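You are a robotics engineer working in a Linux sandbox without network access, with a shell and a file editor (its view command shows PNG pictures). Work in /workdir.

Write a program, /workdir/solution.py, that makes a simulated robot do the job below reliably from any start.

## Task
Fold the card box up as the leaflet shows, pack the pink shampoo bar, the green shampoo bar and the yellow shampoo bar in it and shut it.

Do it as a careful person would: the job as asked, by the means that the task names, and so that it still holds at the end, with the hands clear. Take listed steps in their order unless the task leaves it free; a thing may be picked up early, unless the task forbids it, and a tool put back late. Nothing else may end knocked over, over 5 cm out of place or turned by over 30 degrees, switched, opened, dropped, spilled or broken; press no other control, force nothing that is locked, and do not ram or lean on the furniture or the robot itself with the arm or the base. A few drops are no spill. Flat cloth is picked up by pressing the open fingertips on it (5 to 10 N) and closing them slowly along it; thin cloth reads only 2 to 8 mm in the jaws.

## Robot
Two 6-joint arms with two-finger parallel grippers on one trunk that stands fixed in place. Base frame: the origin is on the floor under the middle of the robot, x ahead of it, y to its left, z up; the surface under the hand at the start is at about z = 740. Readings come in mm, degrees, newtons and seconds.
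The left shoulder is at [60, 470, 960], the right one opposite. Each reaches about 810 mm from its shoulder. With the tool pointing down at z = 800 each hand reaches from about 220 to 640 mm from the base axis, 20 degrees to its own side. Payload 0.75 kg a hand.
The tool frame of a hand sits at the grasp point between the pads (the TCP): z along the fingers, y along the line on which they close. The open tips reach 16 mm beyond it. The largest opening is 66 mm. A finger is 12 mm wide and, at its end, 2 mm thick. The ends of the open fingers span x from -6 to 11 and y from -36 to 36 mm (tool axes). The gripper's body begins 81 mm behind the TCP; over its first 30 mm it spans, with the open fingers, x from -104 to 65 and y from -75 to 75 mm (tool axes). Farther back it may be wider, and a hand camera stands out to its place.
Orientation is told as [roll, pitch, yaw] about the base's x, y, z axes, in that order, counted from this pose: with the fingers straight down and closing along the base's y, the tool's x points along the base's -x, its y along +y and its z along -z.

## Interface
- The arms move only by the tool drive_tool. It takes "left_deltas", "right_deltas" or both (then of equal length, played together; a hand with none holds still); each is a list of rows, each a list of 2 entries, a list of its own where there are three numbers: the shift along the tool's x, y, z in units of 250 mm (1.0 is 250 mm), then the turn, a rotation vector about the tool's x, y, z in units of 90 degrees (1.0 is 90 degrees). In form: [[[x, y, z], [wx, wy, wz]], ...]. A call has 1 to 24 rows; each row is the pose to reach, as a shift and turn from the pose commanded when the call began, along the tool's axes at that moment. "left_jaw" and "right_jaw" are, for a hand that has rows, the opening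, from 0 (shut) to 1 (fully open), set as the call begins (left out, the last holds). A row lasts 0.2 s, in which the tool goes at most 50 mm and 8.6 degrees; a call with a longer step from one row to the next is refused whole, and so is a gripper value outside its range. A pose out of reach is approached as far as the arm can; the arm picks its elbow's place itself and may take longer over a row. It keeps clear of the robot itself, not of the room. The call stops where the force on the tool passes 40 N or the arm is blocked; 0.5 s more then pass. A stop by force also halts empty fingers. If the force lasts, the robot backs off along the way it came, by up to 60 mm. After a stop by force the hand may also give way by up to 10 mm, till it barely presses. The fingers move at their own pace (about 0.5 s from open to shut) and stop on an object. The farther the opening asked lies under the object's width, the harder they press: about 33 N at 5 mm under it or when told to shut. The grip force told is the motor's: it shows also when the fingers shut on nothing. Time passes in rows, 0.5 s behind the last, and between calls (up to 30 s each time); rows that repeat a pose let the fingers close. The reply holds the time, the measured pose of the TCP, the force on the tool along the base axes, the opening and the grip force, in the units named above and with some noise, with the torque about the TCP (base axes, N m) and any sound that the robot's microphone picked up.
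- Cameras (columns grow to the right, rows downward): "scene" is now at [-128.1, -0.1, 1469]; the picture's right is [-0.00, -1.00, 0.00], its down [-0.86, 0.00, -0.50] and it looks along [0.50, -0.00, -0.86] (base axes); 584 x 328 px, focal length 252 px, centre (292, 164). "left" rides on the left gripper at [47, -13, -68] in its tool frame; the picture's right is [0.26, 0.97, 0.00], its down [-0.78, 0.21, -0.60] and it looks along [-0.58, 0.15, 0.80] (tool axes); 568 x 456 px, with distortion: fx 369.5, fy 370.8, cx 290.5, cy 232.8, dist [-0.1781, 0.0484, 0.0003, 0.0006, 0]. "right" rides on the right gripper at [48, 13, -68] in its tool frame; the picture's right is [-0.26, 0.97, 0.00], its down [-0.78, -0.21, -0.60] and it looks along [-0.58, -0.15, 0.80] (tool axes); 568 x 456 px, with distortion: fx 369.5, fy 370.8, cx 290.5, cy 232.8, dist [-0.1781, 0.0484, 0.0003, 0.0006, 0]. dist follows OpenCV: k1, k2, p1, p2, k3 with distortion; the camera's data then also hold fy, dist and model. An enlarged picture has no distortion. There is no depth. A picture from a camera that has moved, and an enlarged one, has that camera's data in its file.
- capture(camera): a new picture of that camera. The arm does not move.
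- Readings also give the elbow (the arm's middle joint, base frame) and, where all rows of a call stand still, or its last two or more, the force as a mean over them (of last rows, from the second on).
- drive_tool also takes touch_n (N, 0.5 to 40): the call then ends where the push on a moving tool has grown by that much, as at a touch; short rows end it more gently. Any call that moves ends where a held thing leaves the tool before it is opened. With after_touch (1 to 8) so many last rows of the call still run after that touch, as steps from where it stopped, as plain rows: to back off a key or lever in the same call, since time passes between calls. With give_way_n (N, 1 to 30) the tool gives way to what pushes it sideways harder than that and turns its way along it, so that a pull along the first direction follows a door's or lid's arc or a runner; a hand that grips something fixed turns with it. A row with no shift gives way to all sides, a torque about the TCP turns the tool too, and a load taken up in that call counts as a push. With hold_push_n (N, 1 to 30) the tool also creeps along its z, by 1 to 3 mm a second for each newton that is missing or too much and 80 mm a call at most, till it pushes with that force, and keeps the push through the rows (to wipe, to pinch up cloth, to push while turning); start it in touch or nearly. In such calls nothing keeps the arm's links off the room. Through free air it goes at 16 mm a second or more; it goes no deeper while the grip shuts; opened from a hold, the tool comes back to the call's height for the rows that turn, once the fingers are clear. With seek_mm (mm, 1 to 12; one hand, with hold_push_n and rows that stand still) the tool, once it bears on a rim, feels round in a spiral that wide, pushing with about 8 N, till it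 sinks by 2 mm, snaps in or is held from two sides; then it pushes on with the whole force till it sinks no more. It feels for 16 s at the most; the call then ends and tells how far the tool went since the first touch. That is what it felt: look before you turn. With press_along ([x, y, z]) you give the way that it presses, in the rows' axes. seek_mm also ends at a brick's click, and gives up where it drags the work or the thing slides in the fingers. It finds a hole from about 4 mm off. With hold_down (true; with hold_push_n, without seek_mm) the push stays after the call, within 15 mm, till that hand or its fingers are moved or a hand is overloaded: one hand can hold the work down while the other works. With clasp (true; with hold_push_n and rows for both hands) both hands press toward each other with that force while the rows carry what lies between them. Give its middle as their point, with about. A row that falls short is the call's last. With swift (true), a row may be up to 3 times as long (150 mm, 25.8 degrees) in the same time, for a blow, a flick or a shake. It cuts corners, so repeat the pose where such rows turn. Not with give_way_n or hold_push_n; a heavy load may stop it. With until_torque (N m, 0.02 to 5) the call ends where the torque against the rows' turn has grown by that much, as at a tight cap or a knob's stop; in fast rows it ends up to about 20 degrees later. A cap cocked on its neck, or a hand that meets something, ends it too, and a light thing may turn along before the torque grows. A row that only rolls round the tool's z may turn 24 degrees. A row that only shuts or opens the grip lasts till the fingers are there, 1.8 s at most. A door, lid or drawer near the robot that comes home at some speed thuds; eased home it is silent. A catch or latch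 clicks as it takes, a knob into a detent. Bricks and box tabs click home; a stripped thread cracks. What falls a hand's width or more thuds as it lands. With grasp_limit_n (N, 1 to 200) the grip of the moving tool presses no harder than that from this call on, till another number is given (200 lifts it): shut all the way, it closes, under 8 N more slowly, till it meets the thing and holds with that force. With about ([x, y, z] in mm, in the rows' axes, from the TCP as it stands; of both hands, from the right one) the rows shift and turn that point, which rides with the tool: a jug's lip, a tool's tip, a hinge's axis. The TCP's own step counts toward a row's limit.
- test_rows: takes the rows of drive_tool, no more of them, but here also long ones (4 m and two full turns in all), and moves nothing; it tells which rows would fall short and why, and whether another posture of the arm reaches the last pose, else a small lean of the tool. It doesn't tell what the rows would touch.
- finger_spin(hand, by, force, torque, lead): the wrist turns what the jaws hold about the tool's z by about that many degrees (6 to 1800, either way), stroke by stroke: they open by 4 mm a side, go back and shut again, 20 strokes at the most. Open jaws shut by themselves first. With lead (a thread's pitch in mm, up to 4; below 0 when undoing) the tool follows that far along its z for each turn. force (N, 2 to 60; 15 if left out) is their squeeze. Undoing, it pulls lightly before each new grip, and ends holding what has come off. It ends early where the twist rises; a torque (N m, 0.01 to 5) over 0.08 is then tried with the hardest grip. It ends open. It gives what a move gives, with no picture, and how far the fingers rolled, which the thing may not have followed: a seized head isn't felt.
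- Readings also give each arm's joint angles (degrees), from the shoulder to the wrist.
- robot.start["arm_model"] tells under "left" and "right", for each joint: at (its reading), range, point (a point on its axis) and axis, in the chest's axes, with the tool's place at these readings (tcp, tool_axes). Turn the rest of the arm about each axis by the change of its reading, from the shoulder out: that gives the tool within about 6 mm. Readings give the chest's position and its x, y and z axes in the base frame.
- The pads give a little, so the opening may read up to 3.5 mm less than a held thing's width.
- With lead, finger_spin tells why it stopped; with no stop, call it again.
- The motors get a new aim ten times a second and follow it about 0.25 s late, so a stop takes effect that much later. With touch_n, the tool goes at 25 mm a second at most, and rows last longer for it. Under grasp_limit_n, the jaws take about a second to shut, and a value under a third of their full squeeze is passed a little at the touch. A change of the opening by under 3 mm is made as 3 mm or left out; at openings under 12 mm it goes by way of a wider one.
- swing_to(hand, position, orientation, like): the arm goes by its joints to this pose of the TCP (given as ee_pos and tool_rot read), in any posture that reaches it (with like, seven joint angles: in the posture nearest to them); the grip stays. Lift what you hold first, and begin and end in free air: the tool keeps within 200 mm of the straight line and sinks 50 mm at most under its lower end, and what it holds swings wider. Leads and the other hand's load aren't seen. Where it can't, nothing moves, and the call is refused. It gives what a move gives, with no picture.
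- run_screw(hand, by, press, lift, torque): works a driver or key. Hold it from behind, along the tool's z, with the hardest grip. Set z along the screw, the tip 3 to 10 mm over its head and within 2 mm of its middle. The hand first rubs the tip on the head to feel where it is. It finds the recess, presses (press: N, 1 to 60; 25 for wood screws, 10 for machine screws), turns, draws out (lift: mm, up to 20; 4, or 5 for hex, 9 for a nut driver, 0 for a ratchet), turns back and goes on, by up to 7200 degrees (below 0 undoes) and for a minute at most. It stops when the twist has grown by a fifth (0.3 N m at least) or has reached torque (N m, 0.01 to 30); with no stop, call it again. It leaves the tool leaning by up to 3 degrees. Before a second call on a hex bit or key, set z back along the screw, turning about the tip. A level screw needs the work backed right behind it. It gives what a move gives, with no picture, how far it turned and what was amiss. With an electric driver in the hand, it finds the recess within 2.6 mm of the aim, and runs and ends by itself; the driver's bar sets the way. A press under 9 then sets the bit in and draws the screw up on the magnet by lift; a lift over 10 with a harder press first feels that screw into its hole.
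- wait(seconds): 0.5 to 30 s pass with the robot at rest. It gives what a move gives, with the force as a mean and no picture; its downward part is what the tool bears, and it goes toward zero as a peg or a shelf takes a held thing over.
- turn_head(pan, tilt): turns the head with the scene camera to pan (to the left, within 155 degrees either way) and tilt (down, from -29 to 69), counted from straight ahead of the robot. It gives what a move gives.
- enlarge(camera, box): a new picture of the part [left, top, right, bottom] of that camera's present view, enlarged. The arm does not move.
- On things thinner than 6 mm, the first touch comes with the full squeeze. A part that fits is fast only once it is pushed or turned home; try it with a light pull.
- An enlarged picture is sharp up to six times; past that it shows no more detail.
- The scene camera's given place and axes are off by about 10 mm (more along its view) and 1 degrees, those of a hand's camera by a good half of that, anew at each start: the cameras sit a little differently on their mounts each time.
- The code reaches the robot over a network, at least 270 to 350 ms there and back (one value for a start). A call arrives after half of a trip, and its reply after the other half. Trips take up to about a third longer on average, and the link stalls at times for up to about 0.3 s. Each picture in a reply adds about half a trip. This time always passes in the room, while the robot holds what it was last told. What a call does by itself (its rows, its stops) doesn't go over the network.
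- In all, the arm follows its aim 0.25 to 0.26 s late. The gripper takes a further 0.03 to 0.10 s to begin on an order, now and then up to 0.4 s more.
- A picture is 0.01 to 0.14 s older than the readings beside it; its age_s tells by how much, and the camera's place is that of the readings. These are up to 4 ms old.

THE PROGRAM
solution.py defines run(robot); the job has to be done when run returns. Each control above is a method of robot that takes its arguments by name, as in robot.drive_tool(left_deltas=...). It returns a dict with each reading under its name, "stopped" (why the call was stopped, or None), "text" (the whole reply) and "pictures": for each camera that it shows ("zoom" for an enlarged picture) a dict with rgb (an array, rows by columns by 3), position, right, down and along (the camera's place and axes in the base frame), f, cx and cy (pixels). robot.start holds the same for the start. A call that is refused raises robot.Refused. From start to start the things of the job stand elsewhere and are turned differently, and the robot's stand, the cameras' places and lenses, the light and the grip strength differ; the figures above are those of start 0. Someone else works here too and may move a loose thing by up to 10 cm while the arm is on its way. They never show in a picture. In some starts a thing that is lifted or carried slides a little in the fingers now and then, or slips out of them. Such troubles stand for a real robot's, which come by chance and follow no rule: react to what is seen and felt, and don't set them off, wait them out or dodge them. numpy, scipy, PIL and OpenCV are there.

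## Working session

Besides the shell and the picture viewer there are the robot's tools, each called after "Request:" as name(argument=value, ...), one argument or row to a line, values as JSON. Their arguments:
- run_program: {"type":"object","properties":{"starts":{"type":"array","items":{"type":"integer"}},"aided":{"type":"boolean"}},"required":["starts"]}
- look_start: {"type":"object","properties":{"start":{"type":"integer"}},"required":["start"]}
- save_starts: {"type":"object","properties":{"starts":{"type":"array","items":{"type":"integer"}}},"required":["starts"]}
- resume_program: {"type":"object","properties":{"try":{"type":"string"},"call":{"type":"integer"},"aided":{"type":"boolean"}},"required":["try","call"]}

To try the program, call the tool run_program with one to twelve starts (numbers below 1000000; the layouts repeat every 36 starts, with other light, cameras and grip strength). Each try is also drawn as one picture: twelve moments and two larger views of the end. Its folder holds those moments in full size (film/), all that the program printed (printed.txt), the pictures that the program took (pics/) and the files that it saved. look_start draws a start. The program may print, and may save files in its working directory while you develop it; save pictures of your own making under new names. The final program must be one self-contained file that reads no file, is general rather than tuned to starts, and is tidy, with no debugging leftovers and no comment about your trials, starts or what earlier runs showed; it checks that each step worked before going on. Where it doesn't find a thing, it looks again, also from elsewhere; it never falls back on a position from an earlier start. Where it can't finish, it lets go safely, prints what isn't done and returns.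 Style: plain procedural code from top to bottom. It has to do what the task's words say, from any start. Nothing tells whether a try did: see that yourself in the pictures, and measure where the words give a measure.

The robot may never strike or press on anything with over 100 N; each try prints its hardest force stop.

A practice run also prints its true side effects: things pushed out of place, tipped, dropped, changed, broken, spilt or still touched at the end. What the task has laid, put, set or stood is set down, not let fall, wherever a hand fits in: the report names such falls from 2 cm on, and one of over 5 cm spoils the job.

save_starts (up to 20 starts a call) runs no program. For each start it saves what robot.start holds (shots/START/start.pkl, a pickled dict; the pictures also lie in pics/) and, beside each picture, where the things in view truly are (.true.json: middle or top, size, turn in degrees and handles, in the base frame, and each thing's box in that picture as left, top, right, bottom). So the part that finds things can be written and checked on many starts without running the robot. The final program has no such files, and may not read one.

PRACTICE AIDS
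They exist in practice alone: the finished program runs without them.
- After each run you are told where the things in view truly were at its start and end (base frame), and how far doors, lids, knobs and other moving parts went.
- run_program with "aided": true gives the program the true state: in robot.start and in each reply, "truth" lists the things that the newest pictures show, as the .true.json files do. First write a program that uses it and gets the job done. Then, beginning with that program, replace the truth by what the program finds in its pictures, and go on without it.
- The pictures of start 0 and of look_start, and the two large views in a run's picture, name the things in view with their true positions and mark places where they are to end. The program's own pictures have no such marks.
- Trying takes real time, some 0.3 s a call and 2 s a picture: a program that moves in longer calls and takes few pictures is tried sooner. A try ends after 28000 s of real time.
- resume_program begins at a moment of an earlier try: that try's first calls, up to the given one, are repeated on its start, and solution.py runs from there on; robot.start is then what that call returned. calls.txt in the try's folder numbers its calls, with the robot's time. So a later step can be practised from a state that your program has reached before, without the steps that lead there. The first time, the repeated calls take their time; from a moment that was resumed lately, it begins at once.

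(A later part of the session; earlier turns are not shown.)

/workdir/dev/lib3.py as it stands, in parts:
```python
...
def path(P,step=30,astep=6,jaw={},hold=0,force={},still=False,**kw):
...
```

Request:
run_program(
  starts=[100,101,102,103,104,105,106,107,108,109,110,111],
)

```text
start 100: the program ran to its end; ended at 1773 s after 801 calls; force stops 0; side effects: none; picture: runs/092_start100/film.png
truly, at the start (base frame, mm): card box middle [438.0, -121.0, 741.0], turned -179.0 degrees; shampoo bar middle [568.0, 295.0, 759.0], turned 173.0 degrees; card box inside top [438.0, -122.0, 743.0], turned -179.0 degrees; shampoo bar middle [549.0, 207.0, 759.0], turned 159.0 degrees; shampoo bar middle [529.0, 119.0, 759.0], turned 170.0 degrees; card box right side middle [319.0, -123.0, 741.0], turned to 0.0 degrees (shut 90.0, open 0.0); card box right front ear middle [317.0, -26.0, 741.0], turned to -0.0 degrees (shut 90.0, open 0.0); card box right back ear middle [321.0, -216.0, 741.0], turned to 0.0 degrees (shut 90.0, open 0.0); card box inner wall middle [435.0, 25.0, 741.0], turned to 0.0 degrees (shut 90.0, open 0.0); card box front wall middle [436.0, -26.0, 741.0], turned to -0.0 degrees (shut 90.0, open 0.0); card box wall top middle [436.0, 0.0, 741.0], turned to -0.0 degrees (shut 90.0, open 0.0); drying board middle [549.0, 207.0, 744.0], turned 167.0 degrees; card box back wall middle [440.0, -215.0, 741.0], turned to -0.0 degrees (shut 90.0, open 0.0); card box right lid wing middle [332.0, -309.0, 741.0], turned to 0.0 degrees (shut 90.0, open 0.0); card box lid middle [441.0, -304.0, 741.0], turned to 0.0 degrees (shut 90.0, open 0.0); card box left side middle [557.0, -119.0, 741.0], turned to 0.0 degrees (shut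 90.0, open 0.0)
truly, at the end (base frame, mm): card box middle [365.0, -55.0, 741.0], turned -178.0 degrees; shampoo bar middle [312.0, -56.0, 754.0], turned 92.0 degrees; card box inside top [365.0, -57.0, 743.0], turned -178.0 degrees; shampoo bar middle [370.0, -52.0, 754.0], turned -177.0 degrees; shampoo bar middle [421.0, -51.0, 754.0], turned -178.0 degrees; card box right back ear middle [297.0, -126.0, 764.0], turned to 90.3 degrees (shut 90.0, open 0.0); card box back wall middle [368.0, -128.0, 764.0], turned to 87.4 degrees (shut 90.0, open 0.0); drying board middle [549.0, 207.0, 744.0], turned 167.0 degrees
truly, parts that move: card box right side turns from 90 (shut) to 0 (open) degrees: 0 at the start, 0 to 148.5 on the way, 89.7 at the end; card box right front ear turns from 90 (shut) to 0 (open) degrees: -0 at the start, -28.2 to 155 on the way, 89.6 at the end; card box right back ear turns from 90 (shut) to 0 (open) degrees: 0 at the start, -28.7 to 160.1 on the way, 90.3 at the end; card box inner wall turns from 90 (shut) to 0 (open) degrees: 0 at the start, -1.1 to 108.5 on the way, 88.6 at the end; card box front wall turns from 90 (shut) to 0 (open) degrees: -0 at the start, -1 to 91.4 on the way, 89.3 at the end; card box wall top turns from 90 (shut) to 0 (open) degrees: -0 at the start, -0.1 to 118.2 on the way, 90.5 at the end; card box back wall turns from 90 (shut) to 0 (open) degrees: -0 at the start, -0.7 to 90.8 on the way, 87.4 at the end; card box right lid wing turns from 90 (shut) to 0 (open) degrees: 0 at the start, 0 to 157 on the way, 92.3 at the end
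The box is folded, packed and shut.

start 101: the program ran to its end; ended at 1675 s after 749 calls; force stops 0; side effects: none; picture: runs/092_start101/film.png
truly, at the start (base frame, mm): card box middle [387.0, -220.0, 741.0], turned -166.0 degrees; shampoo bar middle [473.0, 224.0, 759.0], turned 145.0 degrees; card box inside top [388.0, -221.0, 743.0], turned -166.0 degrees; shampoo bar middle [414.0, 156.0, 759.0], turned 131.0 degrees; shampoo bar middle [355.0, 88.0, 759.0], turned 142.0 degrees; drying board middle [414.0, 156.0, 744.0], turned 139.0 degrees; card box front wall middle [365.0, -128.0, 741.0], turned to -0.0 degrees (shut 90.0, open 0.0); card box right side middle [271.0, -248.0, 741.0], turned to 0.0 degrees (shut 90.0, open 0.0); card box back wall middle [410.0, -311.0, 741.0], turned to -0.0 degrees (shut 90.0, open 0.0); card box wall top middle [358.0, -103.0, 741.0], turned to -0.0 degrees (shut 90.0, open 0.0); card box right front ear middle [248.0, -154.0, 741.0], turned to -0.0 degrees (shut 90.0, open 0.0); card box right back ear middle [294.0, -339.0, 741.0], turned to 0.0 degrees (shut 90.0, open 0.0); card box inner wall middle [352.0, -78.0, 741.0], turned to 0.0 degrees (shut 90.0, open 0.0); card box left side middle [503.0, -191.0, 741.0], turned to 0.0 degrees (shut 90.0, open 0.0); card box left front ear middle [480.0, -97.0, 741.0], turned to -0.0 degrees (shut 90.0, open 0.0); card box left back ear middle [525.0, -282.0, 741.0], turned to 0.0 degrees (shut 90.0, open 0.0)
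truly, at the end (base frame, mm): card box middle [332.0, -60.0, 741.0], turned -178.0 degrees; shampoo bar middle [335.0, -56.0, 754.0], turned -178.0 degrees; card box inside top [332.0, -62.0, 743.0], turned -178.0 degrees; shampoo bar middle [280.0, -57.0, 754.0], turned -178.0 degrees; shampoo bar middle [385.0, -54.0, 754.0], turned -178.0 degrees; card box back wall middle [335.0, -133.0, 764.0], turned to 87.4 degrees (shut 90.0, open 0.0); card box right back ear middle [264.0, -131.0, 764.0], turned to 89.5 degrees (shut 90.0, open 0.0); card box left back ear middle [406.0, -126.0, 764.0], turned to 89.4 degrees (shut 90.0, open 0.0); drying board middle [414.0, 156.0, 744.0], turned 139.0 degrees
truly, parts that move: card box front wall turns from 90 (shut) to 0 (open) degrees: -0 at the start, -2.7 to 90.6 on the way, 89.3 at the end; card box right side turns from 90 (shut) to 0 (open) degrees: 0 at the start, 0 to 146.2 on the way, 89.1 at the end; card box back wall turns from 90 (shut) to 0 (open) degrees: -0 at the start, -0.6 to 90.6 on the way, 87.4 at the end; card box wall top turns from 90 (shut) to 0 (open) degrees: -0 at the start, -0.1 to 117.7 on the way, 90.4 at the end; card box right front ear turns from 90 (shut) to 0 (open) degrees: -0 at the start, -23.7 to 155.5 on the way, 89.6 at the end; card box right back ear turns from 90 (shut) to 0 (open) degrees: 0 at the start, -24.1 to 161.5 on the way, 89.5 at the end; card box inner wall turns from 90 (shut) to 0 (open) degrees: 0 at the start, -1.2 to 107.8 on the way, 88.7 at the end; card box left side turns from 90 (shut) to 0 (open) degrees: 0 at the start, 0 to 148.9 on the way, 89.7 at the end
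The box is folded, packed and shut.

start 102: the program ran to its end; ended at 1733 s after 795 calls; force stops 0; side effects: none; picture: runs/092_start102/film.png
truly, at the start (base frame, mm): card box middle [292.0, -107.0, 741.0], turned 145.0 degrees; shampoo bar middle [596.0, 208.0, 759.0], turned 124.0 degrees; card box inside top [291.0, -109.0, 743.0], turned 145.0 degrees; shampoo bar middle [516.0, 165.0, 759.0], turned 110.0 degrees; shampoo bar middle [437.0, 122.0, 759.0], turned 121.0 degrees; card box front wall middle [346.0, -30.0, 741.0], turned to -0.0 degrees (shut 90.0, open 0.0); card box wall top middle [361.0, -9.0, 741.0], turned to -0.0 degrees (shut 90.0, open 0.0); card box inner wall middle [376.0, 12.0, 741.0], turned to -0.0 degrees (shut 90.0, open 0.0); card box left front ear middle [445.0, -97.0, 741.0], turned to -0.0 degrees (shut 90.0, open 0.0); card box left side middle [389.0, -176.0, 741.0], turned to 0.0 degrees (shut 90.0, open 0.0); card box back wall middle [238.0, -184.0, 741.0], turned to -0.0 degrees (shut 90.0, open 0.0); card box right front ear middle [251.0, 40.0, 741.0], turned to -0.0 degrees (shut 90.0, open 0.0); card box right side middle [195.0, -39.0, 741.0], turned to 0.0 degrees (shut 90.0, open 0.0); card box left back ear middle [335.0, -252.0, 741.0], turned to 0.0 degrees (shut 90.0, open 0.0); drying board middle [516.0, 165.0, 744.0], turned 118.0 degrees; card box lid middle [186.0, -257.0, 741.0], turned to -0.0 degrees (shut 90.0, open 0.0)
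truly, at the end (base frame, mm): card box middle [329.0, -50.0, 741.0], turned -177.0 degrees; shampoo bar middle [378.0, -46.0, 754.0], turned 93.0 degrees; card box inside top [330.0, -52.0, 743.0], turned -177.0 degrees; shampoo bar middle [328.0, -48.0, 754.0], turned -177.0 degrees; shampoo bar middle [274.0, -46.0, 754.0], turned -178.0 degrees; box leaflet middle [625.0, -273.0, 873.0], turned -88.0 degrees; card box back wall middle [333.0, -123.0, 764.0], turned to 87.4 degrees (shut 90.0, open 0.0); card box right back ear middle [262.0, -122.0, 764.0], turned to 89.4 degrees (shut 90.0, open 0.0)
truly, parts that move: card box front wall turns from 90 (shut) to 0 (open) degrees: -0 at the start, -1.2 to 91 on the way, 89.4 at the end; card box wall top turns from 90 (shut) to 0 (open) degrees: -0 at the start, -0.2 to 119.8 on the way, 95 at the end; card box inner wall turns from 90 (shut) to 0 (open) degrees: -0 at the start, -1.4 to 109.3 on the way, 84.1 at the end; card box left front ear turns from 90 (shut) to 0 (open) degrees: -0 at the start, -30.9 to 155.4 on the way, 89.6 at the end; card box left side turns from 90 (shut) to 0 (open) degrees: 0 at the start, 0 to 149 on the way, 89.8 at the end; card box back wall turns from 90 (shut) to 0 (open) degrees: -0 at the start, -0.7 to 90.8 on the way, 87.4 at the end; card box right front ear turns from 90 (shut) to 0 (open) degrees: -0 at the start, -27.1 to 156.1 on the way, 89.6 at the end; card box right side turns from 90 (shut) to 0 (open) degrees: 0 at the start, 0 to 147.3 on the way, 89.8 at the end
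The box is folded, packed and shut.

start 103: the program ran to its end; ended at 1577 s after 726 calls; force stops 0; side effects: none; picture: runs/092_start103/film.png
truly, at the start (base frame, mm): card box middle [314.0, -134.0, 741.0], turned -178.0 degrees; shampoo bar middle [480.0, 88.0, 759.0], turned -74.0 degrees; card box inside top [314.0, -136.0, 743.0], turned -178.0 degrees; shampoo bar middle [569.0, 104.0, 759.0], turned -88.0 degrees; shampoo bar middle [657.0, 119.0, 759.0], turned -77.0 degrees; card box inner wall middle [310.0, 11.0, 741.0], turned to 0.0 degrees (shut 90.0, open 0.0); card box wall top middle [311.0, -14.0, 741.0], turned to -0.0 degrees (shut 90.0, open 0.0); card box front wall middle [312.0, -40.0, 741.0], turned to -0.0 degrees (shut 90.0, open 0.0); card box back wall middle [317.0, -228.0, 741.0], turned to -0.0 degrees (shut 90.0, open 0.0); card box left front ear middle [430.0, -34.0, 741.0], turned to -0.0 degrees (shut 90.0, open 0.0); card box left back ear middle [435.0, -225.0, 741.0], turned to 0.0 degrees (shut 90.0, open 0.0); card box left side middle [433.0, -131.0, 741.0], turned to 0.0 degrees (shut 90.0, open 0.0); card box lid middle [319.0, -317.0, 741.0], turned to 0.0 degrees (shut 90.0, open 0.0); drying board middle [569.0, 104.0, 744.0], turned -80.0 degrees; card box right lid wing middle [210.0, -323.0, 741.0], turned to 0.0 degrees (shut 90.0, open 0.0); card box left lid wing middle [428.0, -317.0, 741.0], turned to 0.0 degrees (shut 90.0, open 0.0)
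truly, at the end (base frame, mm): card box middle [338.0, -55.0, 741.0], turned -180.0 degrees; shampoo bar middle [285.0, -53.0, 754.0], turned 0.0 degrees; card box inside top [338.0, -57.0, 743.0], turned -180.0 degrees; shampoo bar middle [343.0, -54.0, 754.0], turned -89.0 degrees; shampoo bar middle [395.0, -54.0, 754.0], turned -89.0 degrees; card box back wall middle [338.0, -128.0, 764.0], turned to 87.4 degrees (shut 90.0, open 0.0); card box right back ear middle [268.0, -124.0, 763.0], turned to 89.5 degrees (shut 90.0, open 0.0); card box left back ear middle [409.0, -123.0, 764.0], turned to 89.4 degrees (shut 90.0, open 0.0)
truly, parts that move: card box inner wall turns from 90 (shut) to 0 (open) degrees: 0 at the start, -1.4 to 108.2 on the way, 87.9 at the end; card box wall top turns from 90 (shut) to 0 (open) degrees: -0 at the start, -0.2 to 118.1 on the way, 91.2 at the end; card box front wall turns from 90 (shut) to 0 (open) degrees: -0 at the start, -3.1 to 90.7 on the way, 89.4 at the end; card box back wall turns from 90 (shut) to 0 (open) degrees: -0 at the start, -0.6 to 91.2 on the way, 87.4 at the end; card box left front ear turns from 90 (shut) to 0 (open) degrees: -0 at the start, -28 to 156.4 on the way, 89.6 at the end; card box left back ear turns from 90 (shut) to 0 (open) degrees: 0 at the start, -28.3 to 160.7 on the way, 89.4 at the end; card box left side turns from 90 (shut) to 0 (open) degrees: 0 at the start, 0 to 148.5 on the way, 89.7 at the end; card box lid turns from 90 (shut) to 0 (open) degrees: 0 at the start, -0.7 to 95.3 on the way, 95.3 at the end
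The box is folded, packed and shut.

start 104: the program ran to its end; ended at 1655 s after 755 calls; force stops 0; side effects: none; picture: runs/092_start104/film.png
truly, at the start (base frame, mm): card box middle [301.0, -228.0, 741.0], turned 179.0 degrees; shampoo bar middle [471.0, 89.0, 759.0], turned 23.0 degrees; card box inside top [301.0, -230.0, 743.0], turned 179.0 degrees; shampoo bar middle [445.0, 175.0, 759.0], turned 9.0 degrees; shampoo bar middle [418.0, 261.0, 759.0], turned 20.0 degrees; card box front wall middle [302.0, -134.0, 741.0], turned to -0.0 degrees (shut 90.0, open 0.0); card box wall top middle [302.0, -108.0, 741.0], turned to -0.0 degrees (shut 90.0, open 0.0); drying board middle [445.0, 175.0, 744.0], turned 17.0 degrees; card box inner wall middle [303.0, -83.0, 741.0], turned to 0.0 degrees (shut 90.0, open 0.0); card box left front ear middle [421.0, -133.0, 741.0], turned to -0.0 degrees (shut 90.0, open 0.0); card box left side middle [420.0, -230.0, 741.0], turned to 0.0 degrees (shut 90.0, open 0.0); card box back wall middle [299.0, -323.0, 741.0], turned to -0.0 degrees (shut 90.0, open 0.0); card box left back ear middle [418.0, -324.0, 741.0], turned to 0.0 degrees (shut 90.0, open 0.0); card box lid middle [298.0, -412.0, 741.0], turned to 0.0 degrees (shut 90.0, open 0.0); card box left lid wing middle [407.0, -416.0, 741.0], turned to 0.0 degrees (shut 90.0, open 0.0); card box right lid wing middle [189.0, -413.0, 741.0], turned to 0.0 degrees (shut 90.0, open 0.0)
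truly, at the end (base frame, mm): card box middle [321.0, -52.0, 741.0], turned -178.0 degrees; shampoo bar middle [371.0, -49.0, 754.0], turned 92.0 degrees; card box inside top [321.0, -54.0, 743.0], turned -178.0 degrees; shampoo bar middle [318.0, -52.0, 754.0], turned 92.0 degrees; shampoo bar middle [266.0, -54.0, 754.0], turned 92.0 degrees; drying board middle [445.0, 175.0, 744.0], turned 17.0 degrees; card box back wall middle [324.0, -125.0, 764.0], turned to 87.4 degrees (shut 90.0, open 0.0); card box right back ear middle [253.0, -123.0, 764.0], turned to 89.4 degrees (shut 90.0, open 0.0)
truly, parts that move: card box front wall turns from 90 (shut) to 0 (open) degrees: -0 at the start, -4.5 to 90.8 on the way, 89.4 at the end; card box wall top turns from 90 (shut) to 0 (open) degrees: -0 at the start, -0.3 to 117.3 on the way, 94.5 at the end; card box inner wall turns from 90 (shut) to 0 (open) degrees: 0 at the start, -1.5 to 108.5 on the way, 84.6 at the end; card box left front ear turns from 90 (shut) to 0 (open) degrees: -0 at the start, -21.6 to 156.5 on the way, 89.6 at the end; card box left side turns from 90 (shut) to 0 (open) degrees: 0 at the start, 0 to 145.7 on the way, 89.8 at the end; card box back wall turns from 90 (shut) to 0 (open) degrees: -0 at the start, -0.6 to 90.8 on the way, 87.4 at the end; card box left back ear turns from 90 (shut) to 0 (open) degrees: 0 at the start, -22 to 161.3 on the way, 89.4 at the end; card box lid turns from 90 (shut) to 0 (open) degrees: 0 at the start, -0.7 to 95.4 on the way, 95.4 at the end
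The box is folded, packed and shut.

start 105: the program ran to its end; ended at 1698 s after 747 calls; force stops 0; side effects: none; picture: runs/092_start105/film.png
truly, at the start (base frame, mm): card box middle [424.0, -173.0, 741.0], turned 158.0 degrees; shampoo bar middle [638.0, 146.0, 759.0], turned 102.0 degrees; card box inside top [424.0, -175.0, 743.0], turned 158.0 degrees; shampoo bar middle [548.0, 136.0, 759.0], turned 88.0 degrees; shampoo bar middle [459.0, 127.0, 759.0], turned 99.0 degrees; card box back wall middle [389.0, -261.0, 741.0], turned to -0.0 degrees (shut 90.0, open 0.0); card box lid middle [356.0, -344.0, 741.0], turned to -0.0 degrees (shut 90.0, open 0.0); card box right back ear middle [279.0, -216.0, 741.0], turned to 0.0 degrees (shut 90.0, open 0.0); card box left back ear middle [500.0, -304.0, 741.0], turned to 0.0 degrees (shut 90.0, open 0.0); card box right side middle [313.0, -129.0, 741.0], turned to 0.0 degrees (shut 90.0, open 0.0); drying board middle [548.0, 136.0, 744.0], turned 96.0 degrees; card box left side middle [535.0, -217.0, 741.0], turned to 0.0 degrees (shut 90.0, open 0.0); card box right lid wing middle [254.0, -306.0, 741.0], turned to 0.0 degrees (shut 90.0, open 0.0); card box front wall middle [459.0, -86.0, 741.0], turned to -0.0 degrees (shut 90.0, open 0.0); card box left lid wing middle [457.0, -386.0, 741.0], turned to 0.0 degrees (shut 90.0, open 0.0); card box right front ear middle [349.0, -39.0, 741.0], turned to -0.0 degrees (shut 90.0, open 0.0)
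truly, at the end (base frame, mm): card box middle [331.0, -54.0, 741.0], turned -179.0 degrees; shampoo bar middle [379.0, -54.0, 754.0], turned 91.0 degrees; card box inside top [331.0, -56.0, 743.0], turned -179.0 degrees; shampoo bar middle [328.0, -51.0, 754.0], turned 91.0 degrees; shampoo bar middle [276.0, -55.0, 754.0], turned -179.0 degrees; card box back wall middle [332.0, -127.0, 764.0], turned to 87.3 degrees (shut 90.0, open 0.0); card box right back ear middle [261.0, -124.0, 764.0], turned to 89.4 degrees (shut 90.0, open 0.0); card box left back ear middle [403.0, -121.0, 764.0], turned to 89.4 degrees (shut 90.0, open 0.0)
truly, parts that move: card box back wall turns from 90 (shut) to 0 (open) degrees: -0 at the start, -0.6 to 90.6 on the way, 87.3 at the end; card box lid turns from 90 (shut) to 0 (open) degrees: -0 at the start, -1 to 94.7 on the way, 94.7 at the end; card box right back ear turns from 90 (shut) to 0 (open) degrees: 0 at the start, -35.1 to 161.1 on the way, 89.4 at the end; card box left back ear turns from 90 (shut) to 0 (open) degrees: 0 at the start, -25.9 to 161.3 on the way, 89.4 at the end; card box right side turns from 90 (shut) to 0 (open) degrees: 0 at the start, 0 to 150.2 on the way, 89.8 at the end; card box left side turns from 90 (shut) to 0 (open) degrees: 0 at the start, 0 to 147.3 on the way, 89.1 at the end; card box right lid wing turns from 90 (shut) to 0 (open) degrees: 0 at the start, 0 to 157 on the way, 92.4 at the end; card box front wall turns from 90 (shut) to 0 (open) degrees: -0 at the start, -2.5 to 90.7 on the way, 89.4 at the end
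The box is folded, packed and shut.

start 106: the program ran to its end; ended at 1702 s after 765 calls; force stops 0; side effects: none; picture: runs/092_start106/film.png
truly, at the start (base frame, mm): card box middle [406.0, -108.0, 741.0], turned -159.0 degrees; shampoo bar middle [525.0, 228.0, 759.0], turned 118.0 degrees; card box inside top [407.0, -110.0, 743.0], turned -159.0 degrees; shampoo bar middle [441.0, 194.0, 759.0], turned 104.0 degrees; shampoo bar middle [358.0, 161.0, 759.0], turned 115.0 degrees; drying board middle [441.0, 194.0, 744.0], turned 112.0 degrees; card box front wall middle [372.0, -21.0, 741.0], turned to -0.0 degrees (shut 90.0, open 0.0); card box right side middle [295.0, -152.0, 741.0], turned to 0.0 degrees (shut 90.0, open 0.0); card box right front ear middle [260.0, -62.0, 741.0], turned to -0.0 degrees (shut 90.0, open 0.0); card box wall top middle [363.0, 3.0, 741.0], turned to -0.0 degrees (shut 90.0, open 0.0); card box inner wall middle [353.0, 27.0, 741.0], turned to 0.0 degrees (shut 90.0, open 0.0); card box back wall middle [441.0, -196.0, 741.0], turned to -0.0 degrees (shut 90.0, open 0.0); card box right back ear middle [330.0, -239.0, 741.0], turned to 0.0 degrees (shut 90.0, open 0.0); card box left front ear middle [482.0, 25.0, 741.0], turned to -0.0 degrees (shut 90.0, open 0.0); card box left side middle [517.0, -65.0, 741.0], turned to 0.0 degrees (shut 90.0, open 0.0); card box left back ear middle [551.0, -152.0, 741.0], turned to 0.0 degrees (shut 90.0, open 0.0)
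truly, at the end (base frame, mm): card box middle [330.0, -54.0, 741.0], turned -179.0 degrees; shampoo bar middle [382.0, -50.0, 754.0], turned 91.0 degrees; card box inside top [330.0, -56.0, 743.0], turned -179.0 degrees; shampoo bar middle [331.0, -51.0, 754.0], turned -179.0 degrees; shampoo bar middle [277.0, -51.0, 754.0], turned -179.0 degrees; drying board middle [441.0, 194.0, 744.0], turned 112.0 degrees; card box back wall middle [332.0, -126.0, 764.0], turned to 87.4 degrees (shut 90.0, open 0.0); card box right back ear middle [260.0, -124.0, 764.0], turned to 89.4 degrees (shut 90.0, open 0.0)
truly, parts that move: card box front wall turns from 90 (shut) to 0 (open) degrees: -0 at the start, -1.9 to 90.7 on the way, 89.4 at the end; card box right side turns from 90 (shut) to 0 (open) degrees: 0 at the start, 0 to 150.8 on the way, 89.3 at the end; card box right front ear turns from 90 (shut) to 0 (open) degrees: -0 at the start, -38.5 to 155.9 on the way, 89.6 at the end; card box wall top turns from 90 (shut) to 0 (open) degrees: -0 at the start, -0.2 to 118.5 on the way, 93.8 at the end; card box inner wall turns from 90 (shut) to 0 (open) degrees: 0 at the start, -1.3 to 108.3 on the way, 85.3 at the end; card box back wall turns from 90 (shut) to 0 (open) degrees: -0 at the start, -0.6 to 90.9 on the way, 87.4 at the end; card box right back ear turns from 90 (shut) to 0 (open) degrees: 0 at the start, -39 to 160.1 on the way, 89.4 at the end; card box left front ear turns from 90 (shut) to 0 (open) degrees: -0 at the start, -29.1 to 155.8 on the way, 89.6 at the end
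The box is folded, packed and shut.

start 107: the program ran to its end; ended at 1658 s after 750 calls; force stops 0; side effects: none; picture: runs/092_start107/film.png
truly, at the start (base frame, mm): card box middle [316.0, -56.0, 741.0], turned 160.0 degrees; shampoo bar middle [324.0, 204.0, 759.0], turned -24.0 degrees; card box inside top [316.0, -58.0, 743.0], turned 160.0 degrees; shampoo bar middle [369.0, 282.0, 759.0], turned -38.0 degrees; shampoo bar middle [414.0, 360.0, 759.0], turned -27.0 degrees; drying board middle [369.0, 282.0, 744.0], turned -30.0 degrees; card box front wall middle [348.0, 33.0, 741.0], turned to -0.0 degrees (shut 90.0, open 0.0); card box right side middle [204.0, -16.0, 741.0], turned to 0.0 degrees (shut 90.0, open 0.0); card box wall top middle [357.0, 57.0, 741.0], turned to -0.0 degrees (shut 90.0, open 0.0); card box right front ear middle [237.0, 75.0, 741.0], turned to -0.0 degrees (shut 90.0, open 0.0); card box inner wall middle [366.0, 81.0, 741.0], turned to 0.0 degrees (shut 90.0, open 0.0); card box back wall middle [285.0, -145.0, 741.0], turned to -0.0 degrees (shut 90.0, open 0.0); card box left side middle [429.0, -96.0, 741.0], turned to 0.0 degrees (shut 90.0, open 0.0); card box left front ear middle [461.0, -5.0, 741.0], turned to -0.0 degrees (shut 90.0, open 0.0); card box left back ear middle [397.0, -184.0, 741.0], turned to 0.0 degrees (shut 90.0, open 0.0); card box lid middle [255.0, -228.0, 741.0], turned to -0.0 degrees (shut 90.0, open 0.0)
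truly, at the end (base frame, mm): card box middle [336.0, -62.0, 741.0], turned 179.0 degrees; shampoo bar middle [391.0, -55.0, 754.0], turned -1.0 degrees; card box inside top [336.0, -64.0, 743.0], turned 179.0 degrees; shampoo bar middle [282.0, -57.0, 754.0], turned -1.0 degrees; shampoo bar middle [340.0, -57.0, 754.0], turned -1.0 degrees; drying board middle [369.0, 282.0, 744.0], turned -30.0 degrees; card box back wall middle [334.0, -135.0, 764.0], turned to 87.4 degrees (shut 90.0, open 0.0); card box right back ear middle [263.0, -128.0, 764.0], turned to 90.8 degrees (shut 90.0, open 0.0); card box left back ear middle [406.0, -132.0, 764.0], turned to 90.6 degrees (shut 90.0, open 0.0)
truly, parts that move: card box front wall turns from 90 (shut) to 0 (open) degrees: -0 at the start, -2.8 to 90.7 on the way, 89.3 at the end; card box right side turns from 90 (shut) to 0 (open) degrees: 0 at the start, 0 to 148.1 on the way, 89.1 at the end; card box wall top turns from 90 (shut) to 0 (open) degrees: -0 at the start, -0.1 to 117.1 on the way, 88.8 at the end; card box right front ear turns from 90 (shut) to 0 (open) degrees: -0 at the start, -27.1 to 156.6 on the way, 89.6 at the end; card box inner wall turns from 90 (shut) to 0 (open) degrees: 0 at the start, -1.2 to 110.4 on the way, 90.3 at the end; card box back wall turns from 90 (shut) to 0 (open) degrees: -0 at the start, -0.7 to 91 on the way, 87.4 at the end; card box left side turns from 90 (shut) to 0 (open) degrees: 0 at the start, 0 to 147.6 on the way, 89.7 at the end; card box left front ear turns from 90 (shut) to 0 (open) degrees: -0 at the start, -27.2 to 155.6 on the way, 89.6 at the end
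The box is folded, packed and shut.

start 108: the program ran to its end; ended at 1671 s after 761 calls; force stops 0; side effects: none; picture: runs/092_start108/film.png
truly, at the start (base frame, mm): card box middle [381.0, -84.0, 741.0], turned -178.0 degrees; shampoo bar middle [580.0, 182.0, 759.0], turned 71.0 degrees; card box inside top [381.0, -85.0, 743.0], turned -178.0 degrees; shampoo bar middle [499.0, 220.0, 759.0], turned 57.0 degrees; shampoo bar middle [417.0, 258.0, 759.0], turned 68.0 degrees; card box right side middle [262.0, -88.0, 741.0], turned to 0.0 degrees (shut 90.0, open 0.0); card box right front ear middle [259.0, 9.0, 741.0], turned to -0.0 degrees (shut 90.0, open 0.0); card box right back ear middle [265.0, -181.0, 741.0], turned to 0.0 degrees (shut 90.0, open 0.0); card box front wall middle [378.0, 11.0, 741.0], turned to -0.0 degrees (shut 90.0, open 0.0); card box wall top middle [377.0, 36.0, 741.0], turned to -0.0 degrees (shut 90.0, open 0.0); card box back wall middle [384.0, -178.0, 741.0], turned to -0.0 degrees (shut 90.0, open 0.0); card box inner wall middle [376.0, 62.0, 741.0], turned to 0.0 degrees (shut 90.0, open 0.0); drying board middle [499.0, 220.0, 744.0], turned 65.0 degrees; card box right lid wing middle [278.0, -273.0, 741.0], turned to 0.0 degrees (shut 90.0, open 0.0); card box left side middle [500.0, -80.0, 741.0], turned to 0.0 degrees (shut 90.0, open 0.0); card box lid middle [387.0, -267.0, 741.0], turned to 0.0 degrees (shut 90.0, open 0.0)
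truly, at the end (base frame, mm): card box middle [337.0, -57.0, 741.0], turned -178.0 degrees; shampoo bar middle [391.0, -52.0, 754.0], turned 92.0 degrees; card box inside top [337.0, -59.0, 743.0], turned -178.0 degrees; shampoo bar middle [338.0, -52.0, 754.0], turned 92.0 degrees; shampoo bar middle [285.0, -56.0, 754.0], turned 92.0 degrees; drying board middle [499.0, 220.0, 744.0], turned 65.0 degrees; card box back wall middle [339.0, -130.0, 764.0], turned to 87.3 degrees (shut 90.0, open 0.0); card box right back ear middle [268.0, -128.0, 764.0], turned to 89.8 degrees (shut 90.0, open 0.0); card box left back ear middle [410.0, -123.0, 764.0], turned to 90.0 degrees (shut 90.0, open 0.0)
truly, parts that move: card box right side turns from 90 (shut) to 0 (open) degrees: 0 at the start, 0 to 149.3 on the way, 89.7 at the end; card box right front ear turns from 90 (shut) to 0 (open) degrees: -0 at the start, -31.2 to 155.4 on the way, 89.6 at the end; card box right back ear turns from 90 (shut) to 0 (open) degrees: 0 at the start, -31.7 to 161.2 on the way, 89.8 at the end; card box front wall turns from 90 (shut) to 0 (open) degrees: -0 at the start, -0.6 to 90.7 on the way, 89.3 at the end; card box wall top turns from 90 (shut) to 0 (open) degrees: -0 at the start, -0.2 to 118.3 on the way, 89.8 at the end; card box back wall turns from 90 (shut) to 0 (open) degrees: -0 at the start, -0.7 to 91.2 on the way, 87.3 at the end; card box inner wall turns from 90 (shut) to 0 (open) degrees: 0 at the start, -1.8 to 109.5 on the way, 89.3 at the end; card box right lid wing turns from 90 (shut) to 0 (open) degrees: 0 at the start, 0 to 159.7 on the way, 94.1 at the end
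The box is folded, packed and shut.

start 109: the program ran to its end; ended at 1548 s after 734 calls; force stops 0; side effects: none; picture: runs/092_start109/film.png
truly, at the start (base frame, mm): card box middle [337.0, -182.0, 741.0], turned 177.0 degrees; shampoo bar middle [459.0, 251.0, 759.0], turned 154.0 degrees; card box inside top [337.0, -184.0, 743.0], turned 177.0 degrees; shampoo bar middle [411.0, 175.0, 759.0], turned 140.0 degrees; shampoo bar middle [363.0, 98.0, 759.0], turned 151.0 degrees; drying board middle [411.0, 175.0, 744.0], turned 148.0 degrees; card box inner wall middle [344.0, -37.0, 741.0], turned to 0.0 degrees (shut 90.0, open 0.0); card box wall top middle [343.0, -62.0, 741.0], turned to -0.0 degrees (shut 90.0, open 0.0); card box front wall middle [341.0, -88.0, 741.0], turned to -0.0 degrees (shut 90.0, open 0.0); card box back wall middle [333.0, -276.0, 741.0], turned to -0.0 degrees (shut 90.0, open 0.0); card box left side middle [456.0, -188.0, 741.0], turned to 0.0 degrees (shut 90.0, open 0.0); card box left back ear middle [452.0, -281.0, 741.0], turned to 0.0 degrees (shut 90.0, open 0.0); card box right front ear middle [223.0, -80.0, 741.0], turned to -0.0 degrees (shut 90.0, open 0.0); card box left front ear middle [460.0, -91.0, 741.0], turned to -0.0 degrees (shut 90.0, open 0.0); card box right side middle [218.0, -177.0, 741.0], turned to 0.0 degrees (shut 90.0, open 0.0); box leaflet middle [628.0, -239.0, 873.0], turned -97.0 degrees
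truly, at the end (base frame, mm): card box middle [333.0, -52.0, 741.0], turned -177.0 degrees; shampoo bar middle [282.0, -50.0, 754.0], turned -176.0 degrees; card box inside top [333.0, -54.0, 743.0], turned -177.0 degrees; shampoo bar middle [337.0, -48.0, 754.0], turned -176.0 degrees; shampoo bar middle [388.0, -47.0, 754.0], turned -177.0 degrees; drying board middle [411.0, 175.0, 744.0], turned 148.0 degrees; card box back wall middle [337.0, -125.0, 764.0], turned to 87.4 degrees (shut 90.0, open 0.0); box leaflet middle [628.0, -239.0, 873.0], turned -97.0 degrees; card box right back ear middle [266.0, -125.0, 764.0], turned to 89.4 degrees (shut 90.0, open 0.0)
truly, parts that move: card box inner wall turns from 90 (shut) to 0 (open) degrees: 0 at the start, -1.3 to 110.4 on the way, 87.2 at the end; card box wall top turns from 90 (shut) to 0 (open) degrees: -0 at the start, -0.2 to 118.5 on the way, 91.9 at the end; card box front wall turns from 90 (shut) to 0 (open) degrees: -0 at the start, -2.9 to 90.7 on the way, 89.4 at the end; card box back wall turns from 90 (shut) to 0 (open) degrees: -0 at the start, -0.8 to 90.9 on the way, 87.4 at the end; card box left side turns from 90 (shut) to 0 (open) degrees: 0 at the start, 0 to 147.1 on the way, 89.7 at the end; card box left back ear turns from 90 (shut) to 0 (open) degrees: 0 at the start, -26.2 to 161.4 on the way, 89.5 at the end; card box right front ear turns from 90 (shut) to 0 (open) degrees: -0 at the start, -45.7 to 155.3 on the way, 89.6 at the end; card box left front ear turns from 90 (shut) to 0 (open) degrees: -0 at the start, -25.8 to 156.3 on the way, 89.6 at the end
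Carrying the pink bar: it has slipped.
Carrying the pink bar: it has slipped.
The box is folded, packed and shut.

start 110: the program ran to its end; ended at 1683 s after 753 calls; force stops 0; side effects: none; picture: runs/092_start110/film.png
truly, at the start (base frame, mm): card box middle [352.0, -143.0, 741.0], turned -175.0 degrees; shampoo bar middle [470.0, 111.0, 759.0], turned 32.0 degrees; card box inside top [353.0, -144.0, 743.0], turned -175.0 degrees; shampoo bar middle [431.0, 192.0, 759.0], turned 18.0 degrees; shampoo bar middle [391.0, 273.0, 759.0], turned 29.0 degrees; card box front wall middle [344.0, -49.0, 741.0], turned to -0.0 degrees (shut 90.0, open 0.0); card box right side middle [234.0, -154.0, 741.0], turned to 0.0 degrees (shut 90.0, open 0.0); card box wall top middle [341.0, -23.0, 741.0], turned to -0.0 degrees (shut 90.0, open 0.0); card box back wall middle [361.0, -236.0, 741.0], turned to -0.0 degrees (shut 90.0, open 0.0); card box right front ear middle [225.0, -57.0, 741.0], turned to -0.0 degrees (shut 90.0, open 0.0); card box inner wall middle [339.0, 2.0, 741.0], turned to 0.0 degrees (shut 90.0, open 0.0); card box left side middle [471.0, -131.0, 741.0], turned to 0.0 degrees (shut 90.0, open 0.0); card box right back ear middle [243.0, -247.0, 741.0], turned to 0.0 degrees (shut 90.0, open 0.0); card box left front ear middle [462.0, -35.0, 741.0], turned to -0.0 degrees (shut 90.0, open 0.0); card box left back ear middle [480.0, -225.0, 741.0], turned to 0.0 degrees (shut 90.0, open 0.0); card box lid middle [370.0, -325.0, 741.0], turned to 0.0 degrees (shut 90.0, open 0.0)
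truly, at the end (base frame, mm): card box middle [324.0, -47.0, 741.0], turned -178.0 degrees; shampoo bar middle [378.0, -43.0, 754.0], turned 92.0 degrees; card box inside top [324.0, -48.0, 743.0], turned -178.0 degrees; shampoo bar middle [326.0, -42.0, 754.0], turned 92.0 degrees; shampoo bar middle [269.0, -46.0, 754.0], turned 93.0 degrees; drying board middle [431.0, 192.0, 744.0], turned 26.0 degrees; card box back wall middle [327.0, -119.0, 764.0], turned to 87.4 degrees (shut 90.0, open 0.0); card box right back ear middle [256.0, -118.0, 764.0], turned to 89.4 degrees (shut 90.0, open 0.0)
truly, parts that move: card box front wall turns from 90 (shut) to 0 (open) degrees: -0 at the start, -1.7 to 90.7 on the way, 89.4 at the end; card box right side turns from 90 (shut) to 0 (open) degrees: 0 at the start, 0 to 146 on the way, 89.8 at the end; card box wall top turns from 90 (shut) to 0 (open) degrees: -0 at the start, -0.2 to 118.5 on the way, 94.5 at the end; card box back wall turns from 90 (shut) to 0 (open) degrees: -0 at the start, -0.6 to 90.9 on the way, 87.4 at the end; card box right front ear turns from 90 (shut) to 0 (open) degrees: -0 at the start, -22.6 to 155.8 on the way, 89.6 at the end; card box inner wall turns from 90 (shut) to 0 (open) degrees: 0 at the start, -1.7 to 108.2 on the way, 84.6 at the end; card box left side turns from 90 (shut) to 0 (open) degrees: 0 at the start, 0 to 147.3 on the way, 89.1 at the end; card box right back ear turns from 90 (shut) to 0 (open) degrees: 0 at the start, -23 to 161.6 on the way, 89.4 at the end
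The box is folded, packed and shut.

start 111: the program ran to its end; ended at 1549 s after 717 calls; force stops 0; side effects: none; picture: runs/092_start111/film.png
truly, at the start (base frame, mm): card box middle [372.0, -110.0, 741.0], turned 154.0 degrees; shampoo bar middle [390.0, 241.0, 759.0], turned -105.0 degrees; card box inside top [371.0, -111.0, 743.0], turned 154.0 degrees; shampoo bar middle [474.0, 209.0, 759.0], turned -119.0 degrees; shampoo bar middle [558.0, 176.0, 759.0], turned -108.0 degrees; card box left side middle [480.0, -161.0, 741.0], turned to 0.0 degrees (shut 90.0, open 0.0); card box front wall middle [413.0, -25.0, 741.0], turned to -0.0 degrees (shut 90.0, open 0.0); card box back wall middle [331.0, -195.0, 741.0], turned to -0.0 degrees (shut 90.0, open 0.0); card box wall top middle [424.0, -2.0, 741.0], turned to -0.0 degrees (shut 90.0, open 0.0); card box left front ear middle [521.0, -74.0, 741.0], turned to -0.0 degrees (shut 90.0, open 0.0); card box left back ear middle [439.0, -246.0, 741.0], turned to 0.0 degrees (shut 90.0, open 0.0); card box inner wall middle [435.0, 21.0, 741.0], turned to 0.0 degrees (shut 90.0, open 0.0); card box right side middle [265.0, -58.0, 741.0], turned to 0.0 degrees (shut 90.0, open 0.0); drying board middle [474.0, 209.0, 744.0], turned -111.0 degrees; card box right front ear middle [307.0, 29.0, 741.0], turned to -0.0 degrees (shut 90.0, open 0.0); card box right back ear middle [224.0, -143.0, 741.0], turned to 0.0 degrees (shut 90.0, open 0.0)
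truly, at the end (base frame, mm): card box middle [334.0, -55.0, 741.0], turned -179.0 degrees; shampoo bar middle [284.0, -53.0, 754.0], turned -90.0 degrees; card box inside top [334.0, -56.0, 743.0], turned -179.0 degrees; shampoo bar middle [337.0, -52.0, 754.0], turned -89.0 degrees; shampoo bar middle [387.0, -51.0, 754.0], turned -89.0 degrees; drying board middle [474.0, 209.0, 744.0], turned -111.0 degrees; card box back wall middle [335.0, -127.0, 764.0], turned to 87.4 degrees (shut 90.0, open 0.0); card box right back ear middle [264.0, -124.0, 764.0], turned to 89.4 degrees (shut 90.0, open 0.0)
truly, parts that move: card box left side turns from 90 (shut) to 0 (open) degrees: 0 at the start, 0 to 147.5 on the way, 89.7 at the end; card box front wall turns from 90 (shut) to 0 (open) degrees: -0 at the start, -3.4 to 90.7 on the way, 89.4 at the end; card box back wall turns from 90 (shut) to 0 (open) degrees: -0 at the start, -0.6 to 90.6 on the way, 87.4 at the end; card box wall top turns from 90 (shut) to 0 (open) degrees: -0 at the start, -0.2 to 120 on the way, 93.7 at the end; card box left front ear turns from 90 (shut) to 0 (open) degrees: -0 at the start, -26.7 to 156.4 on the way, 89.6 at the end; card box left back ear turns from 90 (shut) to 0 (open) degrees: 0 at the start, -27.2 to 160.7 on the way, 89.4 at the end; card box inner wall turns from 90 (shut) to 0 (open) degrees: 0 at the start, -1.2 to 109.4 on the way, 85.4 at the end; card box right side turns from 90 (shut) to 0 (open) degrees: 0 at the start, 0 to 148.9 on the way, 89.7 at the end
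The box is folded, packed and shut.
```

```bash
cd /workdir; cp solution.py bak/solution_092.py; cp -r src bak/src_092; ls runs/092_start100/film | head -20; python3 -c "
from PIL import Image; print(Image.open('runs/092_start100/film.png').size)
import glob
for f in sorted(glob.glob('runs/092_start100/film/*.png')): print(f, Image.open(f).size)"
```

```text
00_0s.png
01_42s.png
02_93s.png
03_162s.png
04_259s.png
05_407s.png
06_629s.png
07_777s.png
08_965s.png
09_1197s.png
10_1477s.png
11_1773s.png
(1280, 1000)
runs/092_start100/film/00_0s.png (640, 400)
runs/092_start100/film/01_42s.png (640, 400)
runs/092_start100/film/02_93s.png (640, 400)
runs/092_start100/film/03_162s.png (640, 400)
runs/092_start100/film/04_259s.png (640, 400)
runs/092_start100/film/05_407s.png (640, 400)
runs/092_start100/film/06_629s.png (640, 400)
runs/092_start100/film/07_777s.png (640, 400)
runs/092_start100/film/08_965s.png (640, 400)
runs/092_start100/film/09_1197s.png (640, 400)
runs/092_start100/film/10_1477s.png (640, 400)
runs/092_start100/film/11_1773s.png (640, 400)
```

View /workdir/runs/092_start102/film.png

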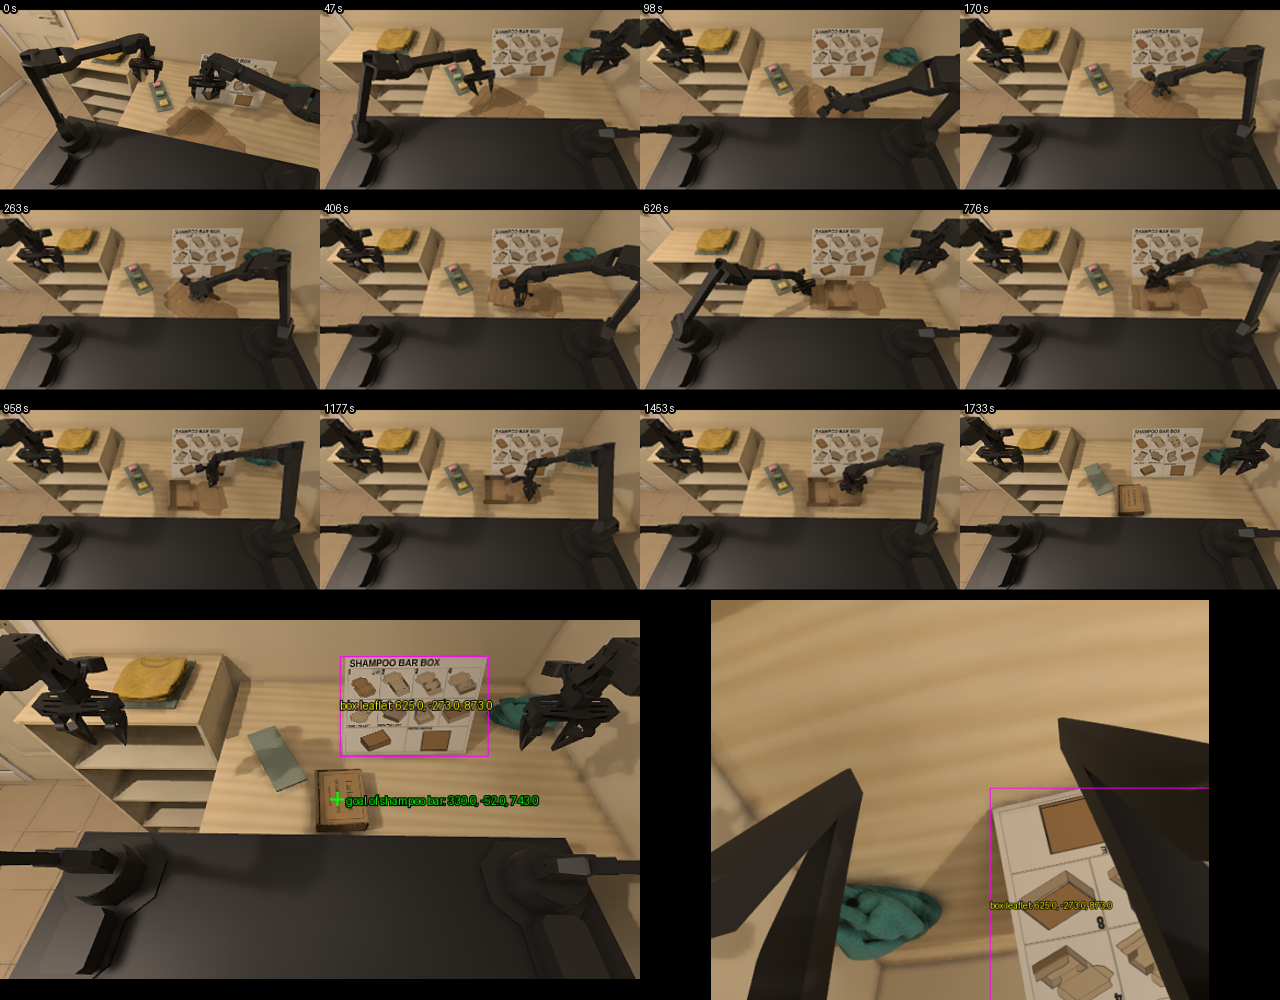

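```bash
cd /workdir; cat > ends.py <<'EOF'
"ends.py RUN: contact sheet of the last head close-up of each try -> m.png"
import sys,glob,os
from PIL import Image,ImageDraw
D=sorted(glob.glob(f'runs/{sys.argv[1]}_*'),key=lambda d:int(d.split('start')[1]))
S=Image.new('RGB',(4*400,((len(D)+3)//4)*300))
for k,d in enumerate(D):
    f=sorted(glob.glob(d+'/pics/*zoom*.png'),key=lambda f:int(os.path.basename(f).split('_')[0]))[-1]
    im=Image.open(f).convert('RGB'); w,h=im.size; im=im.crop(((w-h*4//3)//2,0,(w+h*4//3)//2,h)).resize((400,300),Image.LANCZOS)
    ImageDraw.Draw(im).text((4,4),d[5:],fill='yellow'); S.paste(im,(k%4*400,k//4*300))
S.save('m.png')
EOF
python3 ends.py 092; ls runs/092_start100/pics | tail -4
```

```text
842_left.json
842_left.png
867_zoom.json
867_zoom.png
```

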